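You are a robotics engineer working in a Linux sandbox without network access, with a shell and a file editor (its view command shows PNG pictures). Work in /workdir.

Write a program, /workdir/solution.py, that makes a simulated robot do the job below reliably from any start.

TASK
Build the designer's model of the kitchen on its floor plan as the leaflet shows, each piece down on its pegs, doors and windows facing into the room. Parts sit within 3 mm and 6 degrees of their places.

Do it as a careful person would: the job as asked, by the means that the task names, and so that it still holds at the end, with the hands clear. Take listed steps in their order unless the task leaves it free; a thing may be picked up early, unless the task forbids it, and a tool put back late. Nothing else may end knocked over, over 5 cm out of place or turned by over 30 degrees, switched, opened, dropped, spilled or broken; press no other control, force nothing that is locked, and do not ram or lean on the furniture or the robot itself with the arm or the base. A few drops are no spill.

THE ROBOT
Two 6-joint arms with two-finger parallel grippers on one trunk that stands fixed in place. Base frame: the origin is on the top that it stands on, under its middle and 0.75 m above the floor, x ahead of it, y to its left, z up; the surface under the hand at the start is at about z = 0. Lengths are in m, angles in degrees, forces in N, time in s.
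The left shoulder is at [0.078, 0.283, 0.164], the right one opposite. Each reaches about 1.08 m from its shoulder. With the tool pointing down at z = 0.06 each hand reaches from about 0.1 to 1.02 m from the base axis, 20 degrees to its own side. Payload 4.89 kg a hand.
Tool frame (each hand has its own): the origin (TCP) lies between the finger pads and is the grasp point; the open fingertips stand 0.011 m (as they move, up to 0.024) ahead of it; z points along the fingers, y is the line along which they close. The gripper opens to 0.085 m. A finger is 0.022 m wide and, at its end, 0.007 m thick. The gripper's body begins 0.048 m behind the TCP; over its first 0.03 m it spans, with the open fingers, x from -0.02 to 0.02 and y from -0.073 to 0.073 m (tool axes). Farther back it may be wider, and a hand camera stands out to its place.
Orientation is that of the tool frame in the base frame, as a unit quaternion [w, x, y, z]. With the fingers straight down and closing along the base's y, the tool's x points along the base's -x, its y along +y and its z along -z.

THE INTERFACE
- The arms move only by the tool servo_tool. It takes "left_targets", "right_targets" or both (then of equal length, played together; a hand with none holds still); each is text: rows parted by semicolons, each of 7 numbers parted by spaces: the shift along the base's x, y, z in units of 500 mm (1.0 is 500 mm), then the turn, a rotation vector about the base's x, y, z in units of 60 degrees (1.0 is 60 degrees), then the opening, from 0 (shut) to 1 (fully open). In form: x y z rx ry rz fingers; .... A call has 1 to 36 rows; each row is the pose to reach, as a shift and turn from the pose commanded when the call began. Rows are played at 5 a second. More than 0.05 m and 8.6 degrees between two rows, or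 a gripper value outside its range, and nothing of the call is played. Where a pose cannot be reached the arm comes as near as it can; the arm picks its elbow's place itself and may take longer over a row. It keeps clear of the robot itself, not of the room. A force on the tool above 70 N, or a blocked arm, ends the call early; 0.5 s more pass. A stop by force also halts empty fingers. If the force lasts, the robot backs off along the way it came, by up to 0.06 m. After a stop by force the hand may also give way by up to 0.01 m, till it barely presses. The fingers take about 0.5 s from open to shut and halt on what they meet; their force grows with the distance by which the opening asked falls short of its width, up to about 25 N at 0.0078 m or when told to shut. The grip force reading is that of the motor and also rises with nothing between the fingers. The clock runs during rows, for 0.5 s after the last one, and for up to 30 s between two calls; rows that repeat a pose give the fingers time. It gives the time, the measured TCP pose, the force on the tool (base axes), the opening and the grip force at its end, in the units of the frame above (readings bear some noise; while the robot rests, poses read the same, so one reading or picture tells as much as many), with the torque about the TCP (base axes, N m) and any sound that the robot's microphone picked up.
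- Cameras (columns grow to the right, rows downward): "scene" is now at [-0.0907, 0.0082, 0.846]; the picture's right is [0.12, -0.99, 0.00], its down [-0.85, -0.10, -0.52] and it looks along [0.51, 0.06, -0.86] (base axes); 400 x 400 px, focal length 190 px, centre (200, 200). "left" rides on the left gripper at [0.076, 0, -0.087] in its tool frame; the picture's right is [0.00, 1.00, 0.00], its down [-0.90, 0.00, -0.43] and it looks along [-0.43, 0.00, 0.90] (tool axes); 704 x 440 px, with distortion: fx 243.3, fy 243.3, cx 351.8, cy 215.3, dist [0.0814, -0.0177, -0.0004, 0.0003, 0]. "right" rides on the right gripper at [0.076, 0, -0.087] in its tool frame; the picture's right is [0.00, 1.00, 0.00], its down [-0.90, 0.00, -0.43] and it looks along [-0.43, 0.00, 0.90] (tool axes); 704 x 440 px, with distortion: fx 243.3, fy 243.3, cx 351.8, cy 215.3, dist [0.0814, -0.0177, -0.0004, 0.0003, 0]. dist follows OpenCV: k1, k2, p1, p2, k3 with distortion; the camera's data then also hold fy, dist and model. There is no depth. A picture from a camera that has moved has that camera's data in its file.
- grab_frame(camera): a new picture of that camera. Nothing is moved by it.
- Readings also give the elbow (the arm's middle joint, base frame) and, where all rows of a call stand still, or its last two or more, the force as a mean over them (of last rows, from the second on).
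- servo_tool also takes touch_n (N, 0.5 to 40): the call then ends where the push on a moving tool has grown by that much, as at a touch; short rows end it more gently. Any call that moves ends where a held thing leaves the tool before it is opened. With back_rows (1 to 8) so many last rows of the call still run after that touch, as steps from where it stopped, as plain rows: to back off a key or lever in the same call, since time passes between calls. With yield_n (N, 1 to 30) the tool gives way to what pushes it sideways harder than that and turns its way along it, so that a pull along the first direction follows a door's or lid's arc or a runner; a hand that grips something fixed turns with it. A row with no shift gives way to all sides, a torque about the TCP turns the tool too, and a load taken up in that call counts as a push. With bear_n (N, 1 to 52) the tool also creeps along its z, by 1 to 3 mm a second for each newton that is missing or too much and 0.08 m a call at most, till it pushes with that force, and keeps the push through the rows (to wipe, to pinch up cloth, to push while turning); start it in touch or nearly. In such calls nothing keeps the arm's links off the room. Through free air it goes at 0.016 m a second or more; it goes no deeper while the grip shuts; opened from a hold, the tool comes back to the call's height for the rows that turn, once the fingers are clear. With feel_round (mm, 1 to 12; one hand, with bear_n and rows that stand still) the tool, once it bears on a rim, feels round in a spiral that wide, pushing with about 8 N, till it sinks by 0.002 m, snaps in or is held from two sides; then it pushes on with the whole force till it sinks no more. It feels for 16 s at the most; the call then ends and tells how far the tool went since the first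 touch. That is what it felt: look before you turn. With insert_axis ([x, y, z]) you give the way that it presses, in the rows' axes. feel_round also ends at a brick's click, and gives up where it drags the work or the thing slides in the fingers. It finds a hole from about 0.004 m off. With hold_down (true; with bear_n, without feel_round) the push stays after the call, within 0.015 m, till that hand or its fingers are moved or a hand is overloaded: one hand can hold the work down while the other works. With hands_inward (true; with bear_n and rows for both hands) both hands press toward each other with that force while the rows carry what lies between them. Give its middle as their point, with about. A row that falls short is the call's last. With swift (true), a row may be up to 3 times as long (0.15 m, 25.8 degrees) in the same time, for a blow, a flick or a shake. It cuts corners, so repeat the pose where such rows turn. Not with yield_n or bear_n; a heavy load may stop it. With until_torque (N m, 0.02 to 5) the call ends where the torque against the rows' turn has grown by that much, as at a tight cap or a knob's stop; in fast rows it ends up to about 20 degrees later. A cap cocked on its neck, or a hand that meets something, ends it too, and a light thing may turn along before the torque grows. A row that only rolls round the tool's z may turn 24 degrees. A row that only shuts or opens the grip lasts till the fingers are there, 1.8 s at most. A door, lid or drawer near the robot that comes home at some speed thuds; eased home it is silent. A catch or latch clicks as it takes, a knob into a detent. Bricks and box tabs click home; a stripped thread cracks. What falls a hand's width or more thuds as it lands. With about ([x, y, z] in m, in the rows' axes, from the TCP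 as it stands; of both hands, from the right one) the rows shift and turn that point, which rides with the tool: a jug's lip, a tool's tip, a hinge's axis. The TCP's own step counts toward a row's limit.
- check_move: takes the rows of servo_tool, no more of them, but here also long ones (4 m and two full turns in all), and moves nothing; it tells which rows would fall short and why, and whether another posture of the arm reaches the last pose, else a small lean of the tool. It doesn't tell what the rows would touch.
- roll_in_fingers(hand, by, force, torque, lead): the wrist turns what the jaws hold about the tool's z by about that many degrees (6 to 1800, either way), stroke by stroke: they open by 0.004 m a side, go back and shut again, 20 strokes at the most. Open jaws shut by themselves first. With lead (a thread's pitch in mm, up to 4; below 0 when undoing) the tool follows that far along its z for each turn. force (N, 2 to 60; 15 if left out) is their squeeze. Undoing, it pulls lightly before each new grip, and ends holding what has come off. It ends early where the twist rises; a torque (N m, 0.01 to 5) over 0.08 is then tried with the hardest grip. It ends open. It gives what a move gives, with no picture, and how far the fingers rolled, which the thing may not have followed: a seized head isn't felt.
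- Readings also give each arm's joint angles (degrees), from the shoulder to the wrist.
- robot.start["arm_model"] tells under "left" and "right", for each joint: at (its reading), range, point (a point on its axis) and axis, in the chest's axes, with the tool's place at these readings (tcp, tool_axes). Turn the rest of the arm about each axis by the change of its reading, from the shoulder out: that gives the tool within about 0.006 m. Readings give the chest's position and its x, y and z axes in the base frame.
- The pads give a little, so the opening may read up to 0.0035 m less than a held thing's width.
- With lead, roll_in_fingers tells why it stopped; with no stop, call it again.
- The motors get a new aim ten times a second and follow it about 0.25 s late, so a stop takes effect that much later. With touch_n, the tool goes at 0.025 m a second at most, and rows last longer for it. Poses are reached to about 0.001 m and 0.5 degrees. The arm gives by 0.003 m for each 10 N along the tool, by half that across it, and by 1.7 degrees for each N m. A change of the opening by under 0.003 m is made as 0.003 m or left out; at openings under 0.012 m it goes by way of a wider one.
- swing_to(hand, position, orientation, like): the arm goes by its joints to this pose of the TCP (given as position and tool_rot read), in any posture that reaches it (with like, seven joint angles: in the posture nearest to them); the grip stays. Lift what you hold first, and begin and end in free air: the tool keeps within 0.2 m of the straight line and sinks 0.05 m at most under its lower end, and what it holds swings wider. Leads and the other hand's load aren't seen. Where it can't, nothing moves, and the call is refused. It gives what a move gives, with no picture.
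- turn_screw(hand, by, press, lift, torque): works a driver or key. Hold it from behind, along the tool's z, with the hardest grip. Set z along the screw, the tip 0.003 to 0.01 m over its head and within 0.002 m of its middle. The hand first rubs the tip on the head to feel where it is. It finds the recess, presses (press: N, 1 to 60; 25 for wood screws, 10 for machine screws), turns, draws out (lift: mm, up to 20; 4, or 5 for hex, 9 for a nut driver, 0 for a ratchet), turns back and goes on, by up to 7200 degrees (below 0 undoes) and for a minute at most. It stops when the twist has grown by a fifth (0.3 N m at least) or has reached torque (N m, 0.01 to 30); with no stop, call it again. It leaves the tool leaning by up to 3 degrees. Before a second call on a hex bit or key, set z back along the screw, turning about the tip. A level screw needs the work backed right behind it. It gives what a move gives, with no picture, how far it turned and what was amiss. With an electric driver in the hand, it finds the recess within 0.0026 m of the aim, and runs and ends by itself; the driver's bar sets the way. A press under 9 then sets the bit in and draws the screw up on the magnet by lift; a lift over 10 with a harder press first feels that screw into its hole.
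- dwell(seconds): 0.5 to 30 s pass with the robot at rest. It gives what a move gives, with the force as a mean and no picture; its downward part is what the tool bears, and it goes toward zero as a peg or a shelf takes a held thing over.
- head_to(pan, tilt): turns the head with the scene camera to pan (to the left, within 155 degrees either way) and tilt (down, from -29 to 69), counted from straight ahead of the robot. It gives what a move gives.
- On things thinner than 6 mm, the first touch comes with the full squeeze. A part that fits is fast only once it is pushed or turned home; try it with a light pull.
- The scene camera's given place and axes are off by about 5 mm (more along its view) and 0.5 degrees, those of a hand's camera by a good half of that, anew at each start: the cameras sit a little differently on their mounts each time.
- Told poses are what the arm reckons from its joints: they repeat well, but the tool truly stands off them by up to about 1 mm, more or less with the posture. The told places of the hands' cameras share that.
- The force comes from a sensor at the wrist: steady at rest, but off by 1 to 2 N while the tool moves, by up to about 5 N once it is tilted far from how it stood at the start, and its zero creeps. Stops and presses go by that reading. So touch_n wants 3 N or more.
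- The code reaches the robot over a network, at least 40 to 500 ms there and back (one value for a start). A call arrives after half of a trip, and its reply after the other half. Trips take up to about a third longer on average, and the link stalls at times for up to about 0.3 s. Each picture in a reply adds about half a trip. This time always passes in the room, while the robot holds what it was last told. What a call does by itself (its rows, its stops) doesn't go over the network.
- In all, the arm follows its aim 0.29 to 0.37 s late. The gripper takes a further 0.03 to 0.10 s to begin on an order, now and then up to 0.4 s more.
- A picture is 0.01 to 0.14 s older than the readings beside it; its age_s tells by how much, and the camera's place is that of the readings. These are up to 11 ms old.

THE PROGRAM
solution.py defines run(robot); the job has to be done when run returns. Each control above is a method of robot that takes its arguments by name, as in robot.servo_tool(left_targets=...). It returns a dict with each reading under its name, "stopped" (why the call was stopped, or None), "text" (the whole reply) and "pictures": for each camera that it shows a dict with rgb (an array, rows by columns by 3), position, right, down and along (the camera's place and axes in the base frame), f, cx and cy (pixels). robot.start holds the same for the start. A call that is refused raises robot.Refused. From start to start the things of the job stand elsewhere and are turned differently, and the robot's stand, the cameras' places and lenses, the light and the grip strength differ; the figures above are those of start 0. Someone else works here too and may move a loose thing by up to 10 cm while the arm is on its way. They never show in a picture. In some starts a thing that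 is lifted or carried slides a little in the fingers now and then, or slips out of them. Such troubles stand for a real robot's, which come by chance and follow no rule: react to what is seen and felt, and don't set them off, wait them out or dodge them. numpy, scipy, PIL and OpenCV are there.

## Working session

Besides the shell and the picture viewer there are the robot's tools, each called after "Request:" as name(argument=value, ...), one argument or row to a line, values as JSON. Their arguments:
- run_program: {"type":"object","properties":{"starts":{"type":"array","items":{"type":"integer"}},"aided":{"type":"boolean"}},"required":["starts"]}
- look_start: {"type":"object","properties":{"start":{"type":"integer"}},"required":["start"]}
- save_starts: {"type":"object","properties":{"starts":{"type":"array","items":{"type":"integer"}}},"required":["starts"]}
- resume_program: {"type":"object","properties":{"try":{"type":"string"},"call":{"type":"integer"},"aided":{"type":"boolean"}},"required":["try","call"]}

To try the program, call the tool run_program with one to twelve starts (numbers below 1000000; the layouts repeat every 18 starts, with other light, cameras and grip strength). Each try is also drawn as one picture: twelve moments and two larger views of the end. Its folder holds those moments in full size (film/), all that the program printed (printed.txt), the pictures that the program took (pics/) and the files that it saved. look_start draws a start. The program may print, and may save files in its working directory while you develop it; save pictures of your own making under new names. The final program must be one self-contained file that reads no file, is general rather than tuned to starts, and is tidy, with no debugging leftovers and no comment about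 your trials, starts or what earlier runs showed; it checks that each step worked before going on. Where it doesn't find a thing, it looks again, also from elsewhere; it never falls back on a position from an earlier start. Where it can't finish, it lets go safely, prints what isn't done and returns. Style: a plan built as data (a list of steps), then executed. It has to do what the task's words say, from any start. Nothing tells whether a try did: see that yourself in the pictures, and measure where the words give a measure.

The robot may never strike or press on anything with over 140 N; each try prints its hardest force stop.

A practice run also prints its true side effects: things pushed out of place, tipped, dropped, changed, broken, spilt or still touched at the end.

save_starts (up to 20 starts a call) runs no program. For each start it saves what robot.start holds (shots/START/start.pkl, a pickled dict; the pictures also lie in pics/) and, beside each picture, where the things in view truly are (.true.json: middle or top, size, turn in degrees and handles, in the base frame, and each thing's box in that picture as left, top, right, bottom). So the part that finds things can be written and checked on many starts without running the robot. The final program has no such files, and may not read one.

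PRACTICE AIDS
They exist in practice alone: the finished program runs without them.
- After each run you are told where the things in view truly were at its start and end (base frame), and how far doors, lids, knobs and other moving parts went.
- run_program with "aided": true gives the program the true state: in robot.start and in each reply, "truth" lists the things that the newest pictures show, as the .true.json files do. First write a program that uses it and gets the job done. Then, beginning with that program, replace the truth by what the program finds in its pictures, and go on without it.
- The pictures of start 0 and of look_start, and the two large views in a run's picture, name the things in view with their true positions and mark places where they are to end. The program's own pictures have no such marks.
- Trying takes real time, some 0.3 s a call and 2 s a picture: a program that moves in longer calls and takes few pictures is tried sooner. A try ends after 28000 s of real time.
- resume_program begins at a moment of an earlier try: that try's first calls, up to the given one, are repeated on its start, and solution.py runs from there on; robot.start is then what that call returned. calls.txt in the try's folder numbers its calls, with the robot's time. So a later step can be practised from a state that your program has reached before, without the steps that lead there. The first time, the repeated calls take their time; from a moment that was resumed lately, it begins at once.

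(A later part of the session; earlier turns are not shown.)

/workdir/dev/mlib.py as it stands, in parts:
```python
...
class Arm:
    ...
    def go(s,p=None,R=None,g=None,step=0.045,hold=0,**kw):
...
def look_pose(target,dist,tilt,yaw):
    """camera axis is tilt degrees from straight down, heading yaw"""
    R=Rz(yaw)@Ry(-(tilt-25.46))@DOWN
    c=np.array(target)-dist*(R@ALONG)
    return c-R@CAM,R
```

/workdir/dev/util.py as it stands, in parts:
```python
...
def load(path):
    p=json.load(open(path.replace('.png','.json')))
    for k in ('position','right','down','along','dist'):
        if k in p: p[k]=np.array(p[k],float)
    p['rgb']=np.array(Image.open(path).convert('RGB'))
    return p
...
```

View /workdir/pics/leaf0.png

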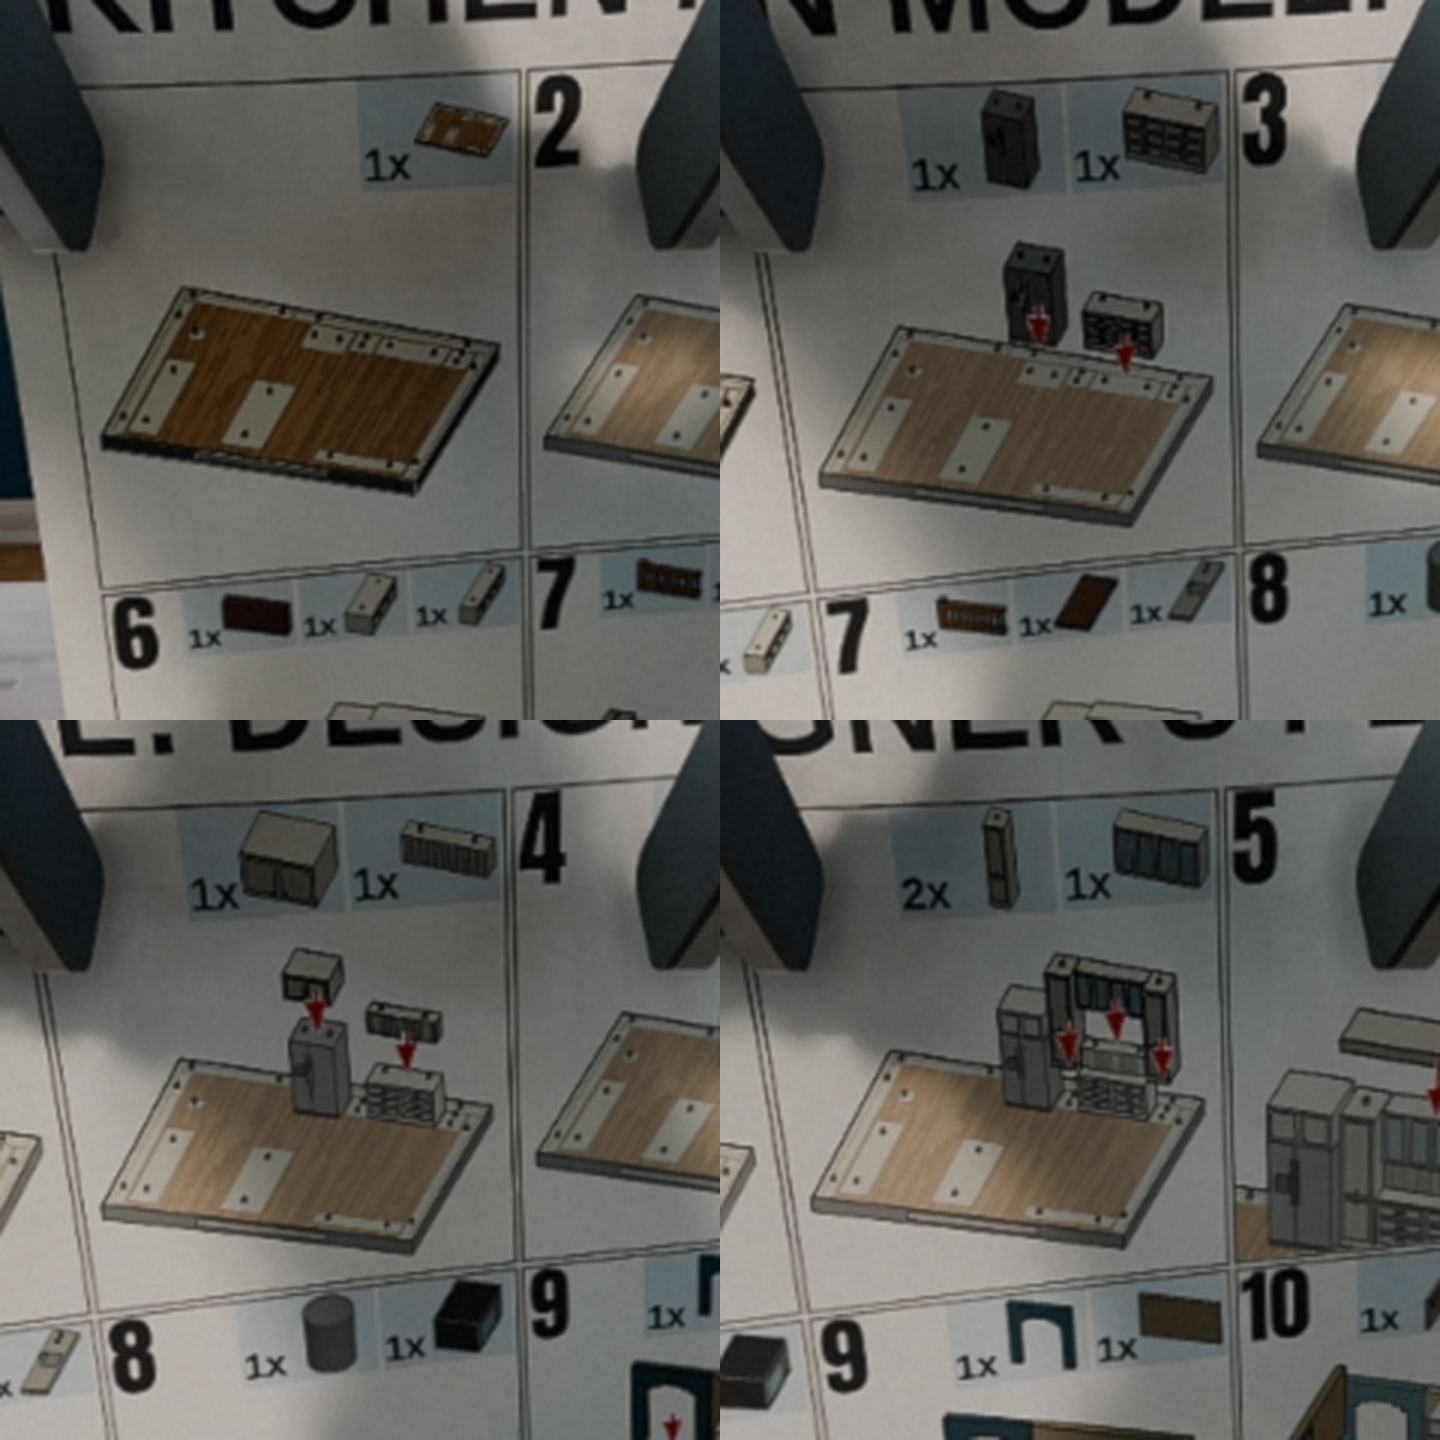

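View /workdir/pics/leaf1.png

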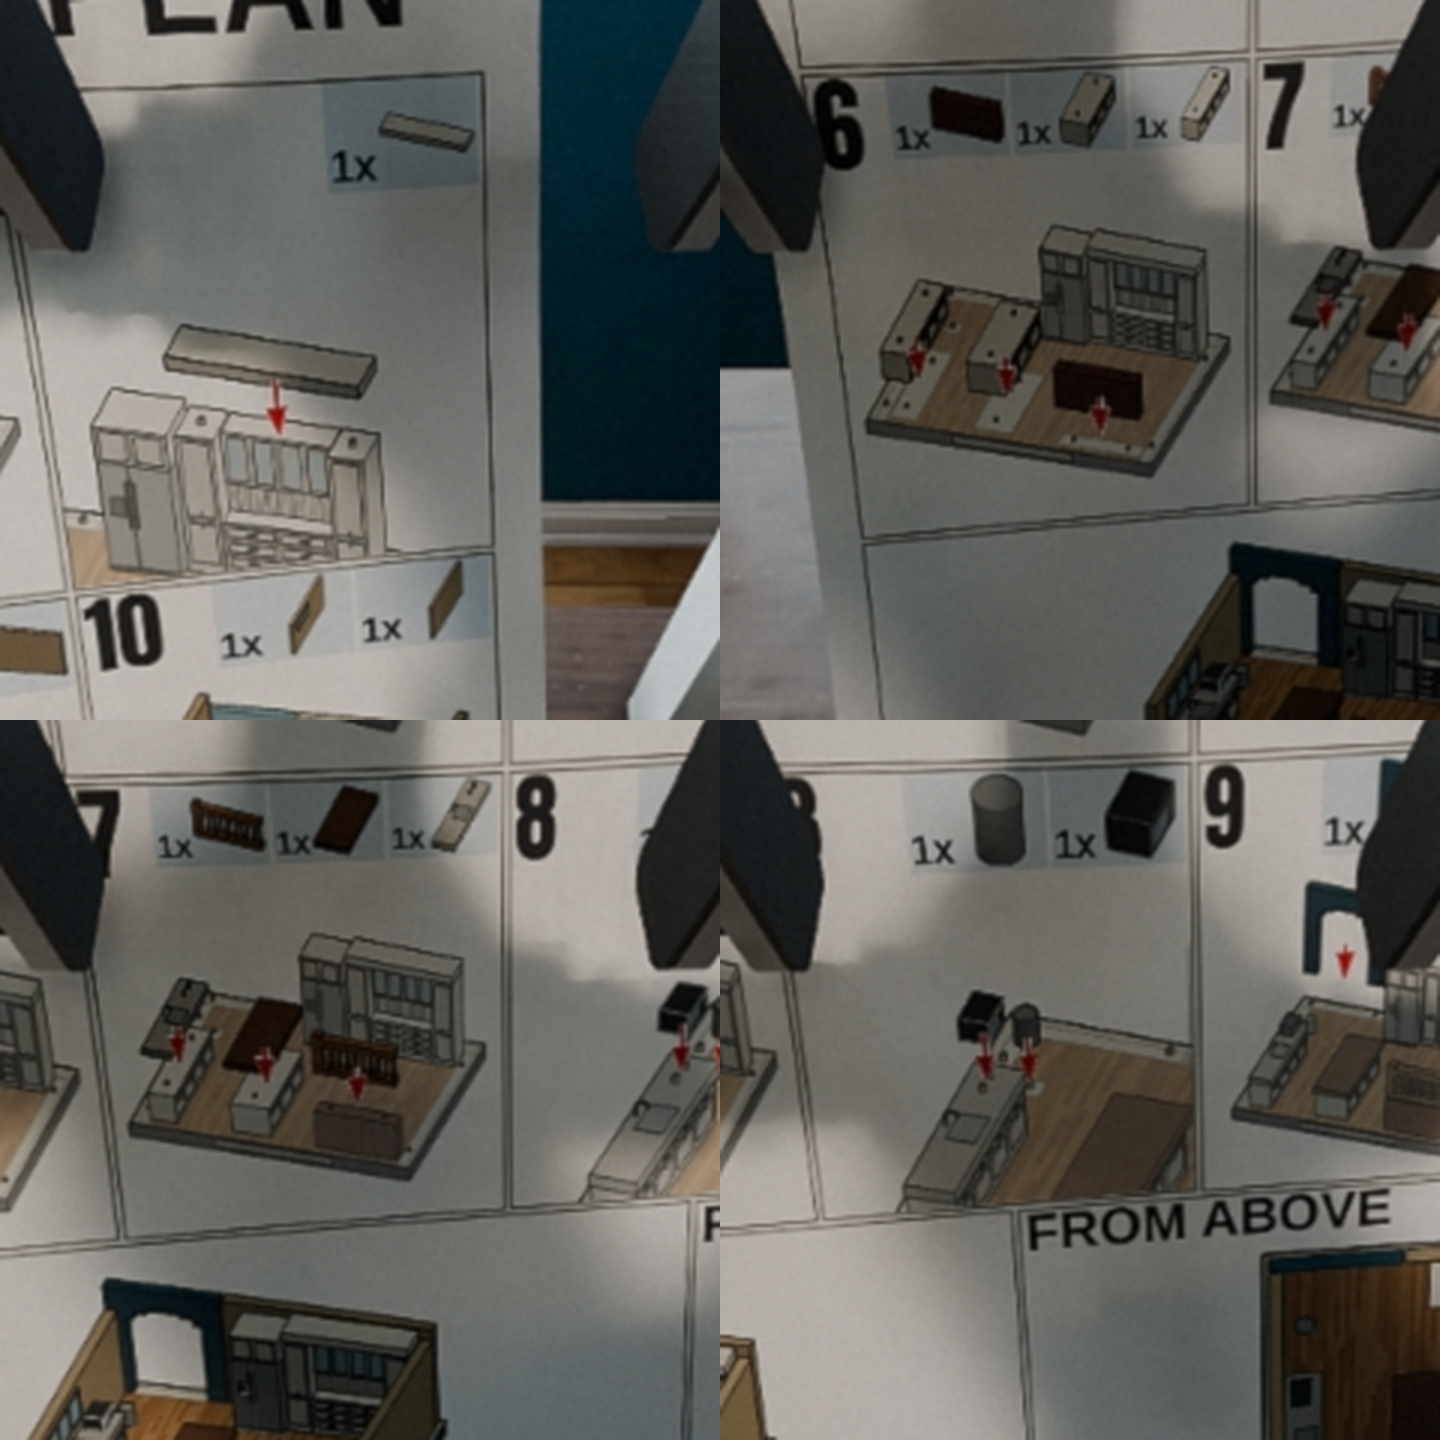

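View /workdir/pics/leaf2.png

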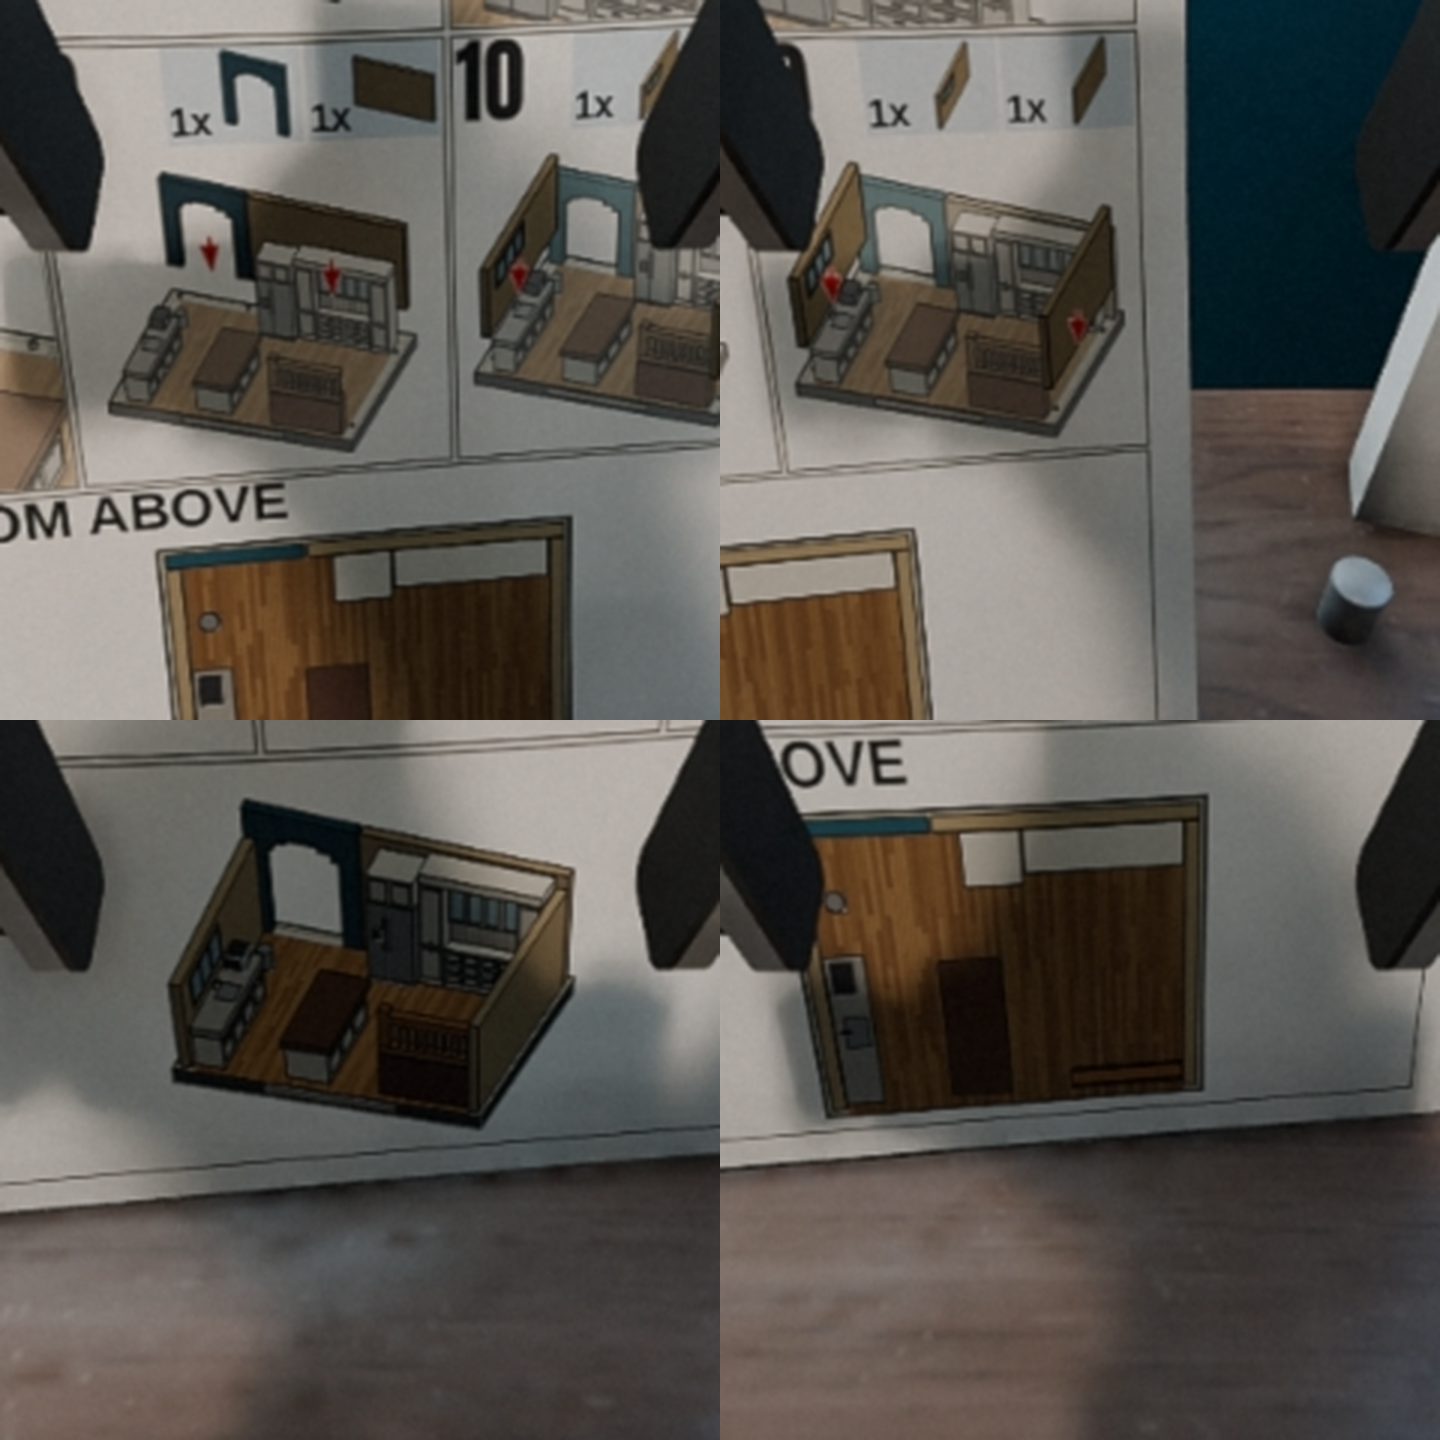

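```bash
cd /workdir && cat > dev/ex2.py <<'EOF'
import pickle
def run(robot):
    L=Arm(robot,'left');A=Arm(robot,'right')
    out=[]
    def shot(arm,T,d,tilt,yaw,tag):
        p,R=look_pose(T,d,tilt,yaw)
        r=arm.go(p,R,hold=2)
        g=robot.grab_frame(camera=arm.side)
        print(tag,np.round(p,3),r[arm.side+'_position'],list(g))
        out.append(dict(tag=tag,pic=g['pictures'][arm.side],truth=g.get('truth'),pos=r[arm.side+'_position'],rot=r[arm.side+'_tool_rot']))
    L.go([0.45,0.55,0.36])
    shot(A,[0.346,0.046,0.02],0.30,10,0,'floor')
    shot(A,[0.40,-0.04,0.02],0.17,20,0,'floor_fr')
    shot(A,[0.40,0.13,0.02],0.17,20,0,'floor_fl')
    shot(A,[0.28,0.13,0.02],0.17,20,0,'floor_nl')
    shot(A,[0.28,-0.04,0.02],0.17,20,0,'floor_nr')
    A.go([0.4,-0.1,0.3])
    shot(A,[0.25,-0.28,0.0],0.33,20,0,'r1')
    shot(A,[0.5,-0.28,0.0],0.33,20,0,'r2')
    shot(A,[0.38,-0.42,0.05],0.33,20,0,'r3')
    shot(L,[0.58,0.36,0.0],0.3,20,0,'l1')
    shot(L,[0.33,0.36,0.0],0.3,20,0,'l2')
    shot(L,[0.3,0.5,0.05],0.3,20,0,'l3')
    pickle.dump(out,open('ex2.pkl','wb'))
EOF
cat dev/mlib.py dev/ex2.py > solution.py
```

```text
(no output)
```

Request:
run_program(
  starts=[0],
  aided=true,
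)

```text
start 0: the program ran to its end; ended at 38 s after 24 calls; force stops 0; side effects: none; picture: runs/004_start0/film.png
truly, at the start (base frame, m): model floor middle [0.346, 0.046, 0.013], turned -89.0 degrees; model drawer chest middle [0.277, -0.251, 0.028], turned -90.0 degrees; model beadboard niche middle [0.324, -0.195, 0.017], turned -90.0 degrees; model china cupboard middle [0.409, -0.217, 0.024], turned -100.0 degrees; model pantry middle [0.671, -0.247, 0.066], turned -13.0 degrees; model pantry middle [0.408, -0.303, 0.066], turned -100.0 degrees; model crown molding middle [0.156, -0.282, 0.006], turned 1.0 degrees; model fridge middle [0.669, 0.388, 0.052], turned -156.0 degrees; model fridge cupboard middle [0.584, 0.354, 0.016], turned 147.0 degrees; model island base middle [0.325, 0.313, 0.025], turned -180.0 degrees; model island top middle [0.194, 0.339, 0.005], turned 15.0 degrees; model sink unit middle [0.498, 0.364, 0.024], turned -168.0 degrees; model sink counter middle [0.414, 0.312, 0.012], turned 162.0 degrees; model microwave middle [0.21, -0.347, 0.009], turned 34.0 degrees; model pedal bin middle [0.624, -0.215, 0.012], turned 128.0 degrees; model hutch wall middle [0.29, 0.526, 0.078], turned 4.0 degrees
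truly, at the end (base frame, m): model floor middle [0.346, 0.046, 0.013], turned -89.0 degrees; model drawer chest middle [0.277, -0.251, 0.028], turned -90.0 degrees; model beadboard niche middle [0.324, -0.195, 0.017], turned -90.0 degrees; model china cupboard middle [0.409, -0.217, 0.024], turned -100.0 degrees; model pantry middle [0.671, -0.247, 0.066], turned -13.0 degrees; model pantry middle [0.408, -0.303, 0.066], turned -100.0 degrees; model crown molding middle [0.156, -0.282, 0.006], turned 1.0 degrees; model fridge middle [0.669, 0.388, 0.052], turned -156.0 degrees; model fridge cupboard middle [0.584, 0.354, 0.016], turned 147.0 degrees; model island base middle [0.325, 0.313, 0.025], turned -180.0 degrees; model island top middle [0.194, 0.339, 0.005], turned 15.0 degrees; model sink unit middle [0.498, 0.364, 0.024], turned -168.0 degrees; model sink counter middle [0.414, 0.312, 0.012], turned 162.0 degrees; model microwave middle [0.21, -0.347, 0.009], turned 34.0 degrees; model hutch wall middle [0.29, 0.526, 0.078], turned 4.0 degrees; model arch middle [0.294, 0.476, 0.078], turned 4.0 degrees
floor [0.344 0.046 0.211] [0.3435, 0.0456, 0.2114] ['stopped', 'text', 'taken', 'truth', 'pictures']
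floor_fr [ 0.409 -0.04   0.086] [0.409, -0.0398, 0.0861] ['stopped', 'text', 'taken', 'truth', 'pictures']
floor_fl [0.409 0.13  0.086] [0.409, 0.1305, 0.0861] ['stopped', 'text', 'taken', 'truth', 'pictures']
floor_nl [0.289 0.13  0.086] [0.2889, 0.1306, 0.0856] ['stopped', 'text', 'taken', 'truth', 'pictures']
floor_nr [ 0.289 -0.04   0.086] [0.2892, -0.0399, 0.0857] ['stopped', 'text', 'taken', 'truth', 'pictures']
r1 [ 0.204 -0.28   0.216] [0.2046, -0.2792, 0.216] ['stopped', 'text', 'taken', 'truth', 'pictures']
r2 [ 0.454 -0.28   0.216] [0.4544, -0.2803, 0.2158] ['stopped', 'text', 'taken', 'truth', 'pictures']
r3 [ 0.334 -0.42   0.266] [0.3344, -0.4193, 0.2663] ['stopped', 'text', 'taken', 'truth', 'pictures']
l1 [0.545 0.36  0.188] [0.5448, 0.3601, 0.1877] ['stopped', 'text', 'taken', 'truth', 'pictures']
l2 [0.295 0.36  0.188] [0.2949, 0.3598, 0.1878] ['stopped', 'text', 'taken', 'truth', 'pictures']
l3 [0.265 0.5   0.238] [0.2644, 0.4998, 0.2384] ['stopped', 'text', 'taken', 'truth', 'pictures']
```

```bash
cd /workdir && ls runs/004_start0 . ; python3 -c "
import pickle
from PIL import Image
import glob
f=glob.glob('runs/004_start0/**/ex2.pkl',recursive=True); print(f)
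o=pickle.load(open(f[0],'rb'))
print(o[5]['truth']); print(o[7]['truth']); print(o[10]['truth'])
def sheet(ids,name,crop=(0,0,704,330),sc=1.4):
    w=int((crop[2]-crop[0])*sc);h=int((crop[3]-crop[1])*sc)
    W=Image.new('RGB',(w*2,h*((len(ids)+1)//2)))
    for k,i in enumerate(ids): W.paste(Image.fromarray(o[i]['pic']['rgb']).crop(crop).rotate(180).resize((w,h),Image.LANCZOS),((k%2)*w,(k//2)*h))
    W.save(name)
sheet([2,1,3,4],'pics/a.png',(130,40,574,380),2.1)
sheet([8,6,9,5,10,7],'pics/b.png',(130,40,574,340),2.1)
Image.fromarray(o[0]['pic']['rgb']).rotate(180).resize((1408,880),Image.LANCZOS).save('pics/c.png')
"
```

```text
.:
alltruth.txt
dev
pics
runs
shots
solution.py
start0

runs/004_start0:
calls.txt
ex2.pkl
film
film.png
pics
printed.txt
solution.py
['runs/004_start0/ex2.pkl']
[{'name': 'model floor', 'centre': [0.346, 0.046, 0.013], 'size': [0.356, 0.262, 0.026], 'yaw': -89.0, 'tilt': 0, 'foot_top_z': [0.0, 0.026]}, {'name': 'model drawer chest', 'centre': [0.277, -0.251, 0.028], 'size': [0.079, 0.033, 0.056], 'yaw': -90.0, 'tilt': 0, 'foot_top_z': [0.0, 0.056]}, {'name': 'model beadboard niche', 'centre': [0.324, -0.195, 0.017], 'size': [0.079, 0.018, 0.033], 'yaw': -90.0, 'tilt': 0, 'foot_top_z': [0.0, 0.033]}, {'name': 'model china cupboard', 'centre': [0.409, -0.217, 0.024], 'size': [0.079, 0.022, 0.047], 'yaw': -100.0, 'tilt': 0, 'foot_top_z': [0.0, 0.047]}, {'name': 'model pantry', 'centre': [0.671, -0.247, 0.066], 'size': [0.027, 0.033, 0.131], 'yaw': -13.0, 'tilt': 0, 'foot_top_z': [0.0, 0.131]}, {'name': 'model pantry', 'centre': [0.408, -0.303, 0.066], 'size': [0.027, 0.033, 0.131], 'yaw': -100.0, 'tilt': 0, 'foot_top_z': [0.0, 0.131]}, {'name': 'model crown molding', 'centre': [0.156, -0.282, 0.006], 'size': [0.136, 0.033, 0.012], 'yaw': 1.0, 'tilt':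 0, 'foot_top_z': [0.0, 0.012]}, {'name': 'model fridge', 'centre': [0.669, 0.388, 0.052], 'size': [0.05, 0.042, 0.104], 'yaw': -156.0, 'tilt': 0, 'foot_top_z': [0.0, 0.104]}, {'name': 'model fridge cupboard', 'centre': [0.584, 0.354, 0.016], 'size': [0.05, 0.042, 0.032], 'yaw': 147.0, 'tilt': 0, 'foot_top_z': [0.0, 0.032]}, {'name': 'model island base', 'centre': [0.325, 0.313, 0.025], 'size': [0.048, 0.118, 0.049], 'yaw': -180.0, 'tilt': 0, 'foot_top_z': [0.0, 0.049]}, {'name': 'model island top', 'centre': [0.194, 0.339, 0.005], 'size': [0.055, 0.126, 0.01], 'yaw': 15.0, 'tilt': 0, 'foot_top_z': [0.0, 0.01]}, {'name': 'model sink unit', 'centre': [0.498, 0.364, 0.024], 'size': [0.032, 0.133, 0.047], 'yaw': -168.0, 'tilt': 0, 'foot_top_z': [0.0, 0.047]}, {'name': 'model sink counter', 'centre': [0.414, 0.312, 0.012], 'size': [0.034, 0.135, 0.024], 'yaw': 162.0, 'tilt': 0, 'foot_top_z': [0.0, 0.024]}, {'name': 'model microwave', 'centre': [0.21, -0.347, 0.009], 'size': [0.02, 0.028, 0.017], 'yaw': 34.0, 'tilt': 0, 'foot_top_z': [0.0, 0.017]}, {'name': 'model hutch wall', 'centre': [0.29, 0.526, 0.078], 'size': [0.224, 0.012, 0.14], 'yaw': 4.0, 'tilt': 0, 'foot_top_z': [0.008, 0.148]}, {'name': 'model arch', 'centre': [0.294, 0.476, 0.078], 'size': [0.116, 0.012, 0.14], 'yaw': 4.0, 'tilt': 0, 'foot_top_z': [0.008, 0.148]}]
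[{'name': 'model floor', 'centre': [0.346, 0.046, 0.013], 'size': [0.356, 0.262, 0.026], 'yaw': -89.0, 'tilt': 0, 'foot_top_z': [0.0, 0.026]}, {'name': 'model drawer chest', 'centre': [0.277, -0.251, 0.028], 'size': [0.079, 0.033, 0.056], 'yaw': -90.0, 'tilt': 0, 'foot_top_z': [0.0, 0.056]}, {'name': 'model beadboard niche', 'centre': [0.324, -0.195, 0.017], 'size': [0.079, 0.018, 0.033], 'yaw': -90.0, 'tilt': 0, 'foot_top_z': [0.0, 0.033]}, {'name': 'model china cupboard', 'centre': [0.409, -0.217, 0.024], 'size': [0.079, 0.022, 0.047], 'yaw': -100.0, 'tilt': 0, 'foot_top_z': [0.0, 0.047]}, {'name': 'model pantry', 'centre': [0.671, -0.247, 0.066], 'size': [0.027, 0.033, 0.131], 'yaw': -13.0, 'tilt': 0, 'foot_top_z': [0.0, 0.131]}, {'name': 'model pantry', 'centre': [0.408, -0.303, 0.066], 'size': [0.027, 0.033, 0.131], 'yaw': -100.0, 'tilt': 0, 'foot_top_z': [0.0, 0.131]}, {'name': 'model crown molding', 'centre': [0.156, -0.282, 0.006], 'size': [0.136, 0.033, 0.012], 'yaw': 1.0, 'tilt': 0, 'foot_top_z': [0.0, 0.012]}, {'name': 'model fridge', 'centre': [0.669, 0.388, 0.052], 'size': [0.05, 0.042, 0.104], 'yaw': -156.0, 'tilt': 0, 'foot_top_z': [0.0, 0.104]}, {'name': 'model fridge cupboard', 'centre': [0.584, 0.354, 0.016], 'size': [0.05, 0.042, 0.032], 'yaw': 147.0, 'tilt': 0, 'foot_top_z': [0.0, 0.032]}, {'name': 'model island base', 'centre': [0.325, 0.313, 0.025], 'size': [0.048, 0.118, 0.049], 'yaw': -180.0, 'tilt': 0, 'foot_top_z': [0.0, 0.049]}, {'name': 'model island top', 'centre': [0.194, 0.339, 0.005], 'size': [0.055, 0.126, 0.01], 'yaw': 15.0, 'tilt': 0, 'foot_top_z': [0.0, 0.01]}, {'name': 'model sink unit', 'centre': [0.498, 0.364, 0.024], 'size': [0.032, 0.133, 0.047], 'yaw': -168.0, 'tilt': 0, 'foot_top_z': [0.0, 0.047]}, {'name': 'model sink counter',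 'centre': [0.414, 0.312, 0.012], 'size': [0.034, 0.135, 0.024], 'yaw': 162.0, 'tilt': 0, 'foot_top_z': [0.0, 0.024]}, {'name': 'model microwave', 'centre': [0.21, -0.347, 0.009], 'size': [0.02, 0.028, 0.017], 'yaw': 34.0, 'tilt': 0, 'foot_top_z': [0.0, 0.017]}, {'name': 'model hutch wall', 'centre': [0.29, 0.526, 0.078], 'size': [0.224, 0.012, 0.14], 'yaw': 4.0, 'tilt': 0, 'foot_top_z': [0.008, 0.148]}, {'name': 'model arch', 'centre': [0.294, 0.476, 0.078], 'size': [0.116, 0.012, 0.14], 'yaw': 4.0, 'tilt': 0, 'foot_top_z': [0.008, 0.148]}]
[{'name': 'model floor', 'centre': [0.346, 0.046, 0.013], 'size': [0.356, 0.262, 0.026], 'yaw': -89.0, 'tilt': 0, 'foot_top_z': [0.0, 0.026]}, {'name': 'model drawer chest', 'centre': [0.277, -0.251, 0.028], 'size': [0.079, 0.033, 0.056], 'yaw': -90.0, 'tilt': 0, 'foot_top_z': [0.0, 0.056]}, {'name': 'model beadboard niche', 'centre': [0.324, -0.195, 0.017], 'size': [0.079, 0.018, 0.033], 'yaw': -90.0, 'tilt': 0, 'foot_top_z': [0.0, 0.033]}, {'name': 'model china cupboard', 'centre': [0.409, -0.217, 0.024], 'size': [0.079, 0.022, 0.047], 'yaw': -100.0, 'tilt': 0, 'foot_top_z': [0.0, 0.047]}, {'name': 'model pantry', 'centre': [0.671, -0.247, 0.066], 'size': [0.027, 0.033, 0.131], 'yaw': -13.0, 'tilt': 0, 'foot_top_z': [0.0, 0.131]}, {'name': 'model pantry', 'centre': [0.408, -0.303, 0.066], 'size': [0.027, 0.033, 0.131], 'yaw': -100.0, 'tilt': 0, 'foot_top_z': [0.0, 0.131]}, {'name': 'model crown molding', 'centre': [0.156, -0.282, 0.006], 'size': [0.136, 0.033, 0.012], 'yaw': 1.0, 'tilt': 0, 'foot_top_z': [0.0, 0.012]}, {'name': 'model fridge', 'centre': [0.669, 0.388, 0.052], 'size': [0.05, 0.042, 0.104], 'yaw': -156.0, 'tilt': 0, 'foot_top_z': [0.0, 0.104]}, {'name': 'model fridge cupboard', 'centre': [0.584, 0.354, 0.016], 'size':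 [0.05, 0.042, 0.032], 'yaw': 147.0, 'tilt': 0, 'foot_top_z': [0.0, 0.032]}, {'name': 'model island base', 'centre': [0.325, 0.313, 0.025], 'size': [0.048, 0.118, 0.049], 'yaw': -180.0, 'tilt': 0, 'foot_top_z': [0.0, 0.049]}, {'name': 'model island top', 'centre': [0.194, 0.339, 0.005], 'size': [0.055, 0.126, 0.01], 'yaw': 15.0, 'tilt': 0, 'foot_top_z': [0.0, 0.01]}, {'name': 'model sink unit', 'centre': [0.498, 0.364, 0.024], 'size': [0.032, 0.133, 0.047], 'yaw': -168.0, 'tilt': 0, 'foot_top_z': [0.0, 0.047]}, {'name': 'model sink counter', 'centre': [0.414, 0.312, 0.012], 'size': [0.034, 0.135, 0.024], 'yaw': 162.0, 'tilt': 0, 'foot_top_z': [0.0, 0.024]}, {'name': 'model microwave', 'centre': [0.21, -0.347, 0.009], 'size': [0.02, 0.028, 0.017], 'yaw': 34.0, 'tilt': 0, 'foot_top_z': [0.0, 0.017]}, {'name': 'model hutch wall', 'centre': [0.29, 0.526, 0.078], 'size': [0.224, 0.012, 0.14], 'yaw': 4.0, 'tilt': 0, 'foot_top_z': [0.008, 0.148]}, {'name': 'model arch', 'centre': [0.294, 0.476, 0.078], 'size': [0.116, 0.012, 0.14], 'yaw': 4.0, 'tilt': 0, 'foot_top_z': [0.008, 0.148]}]
```

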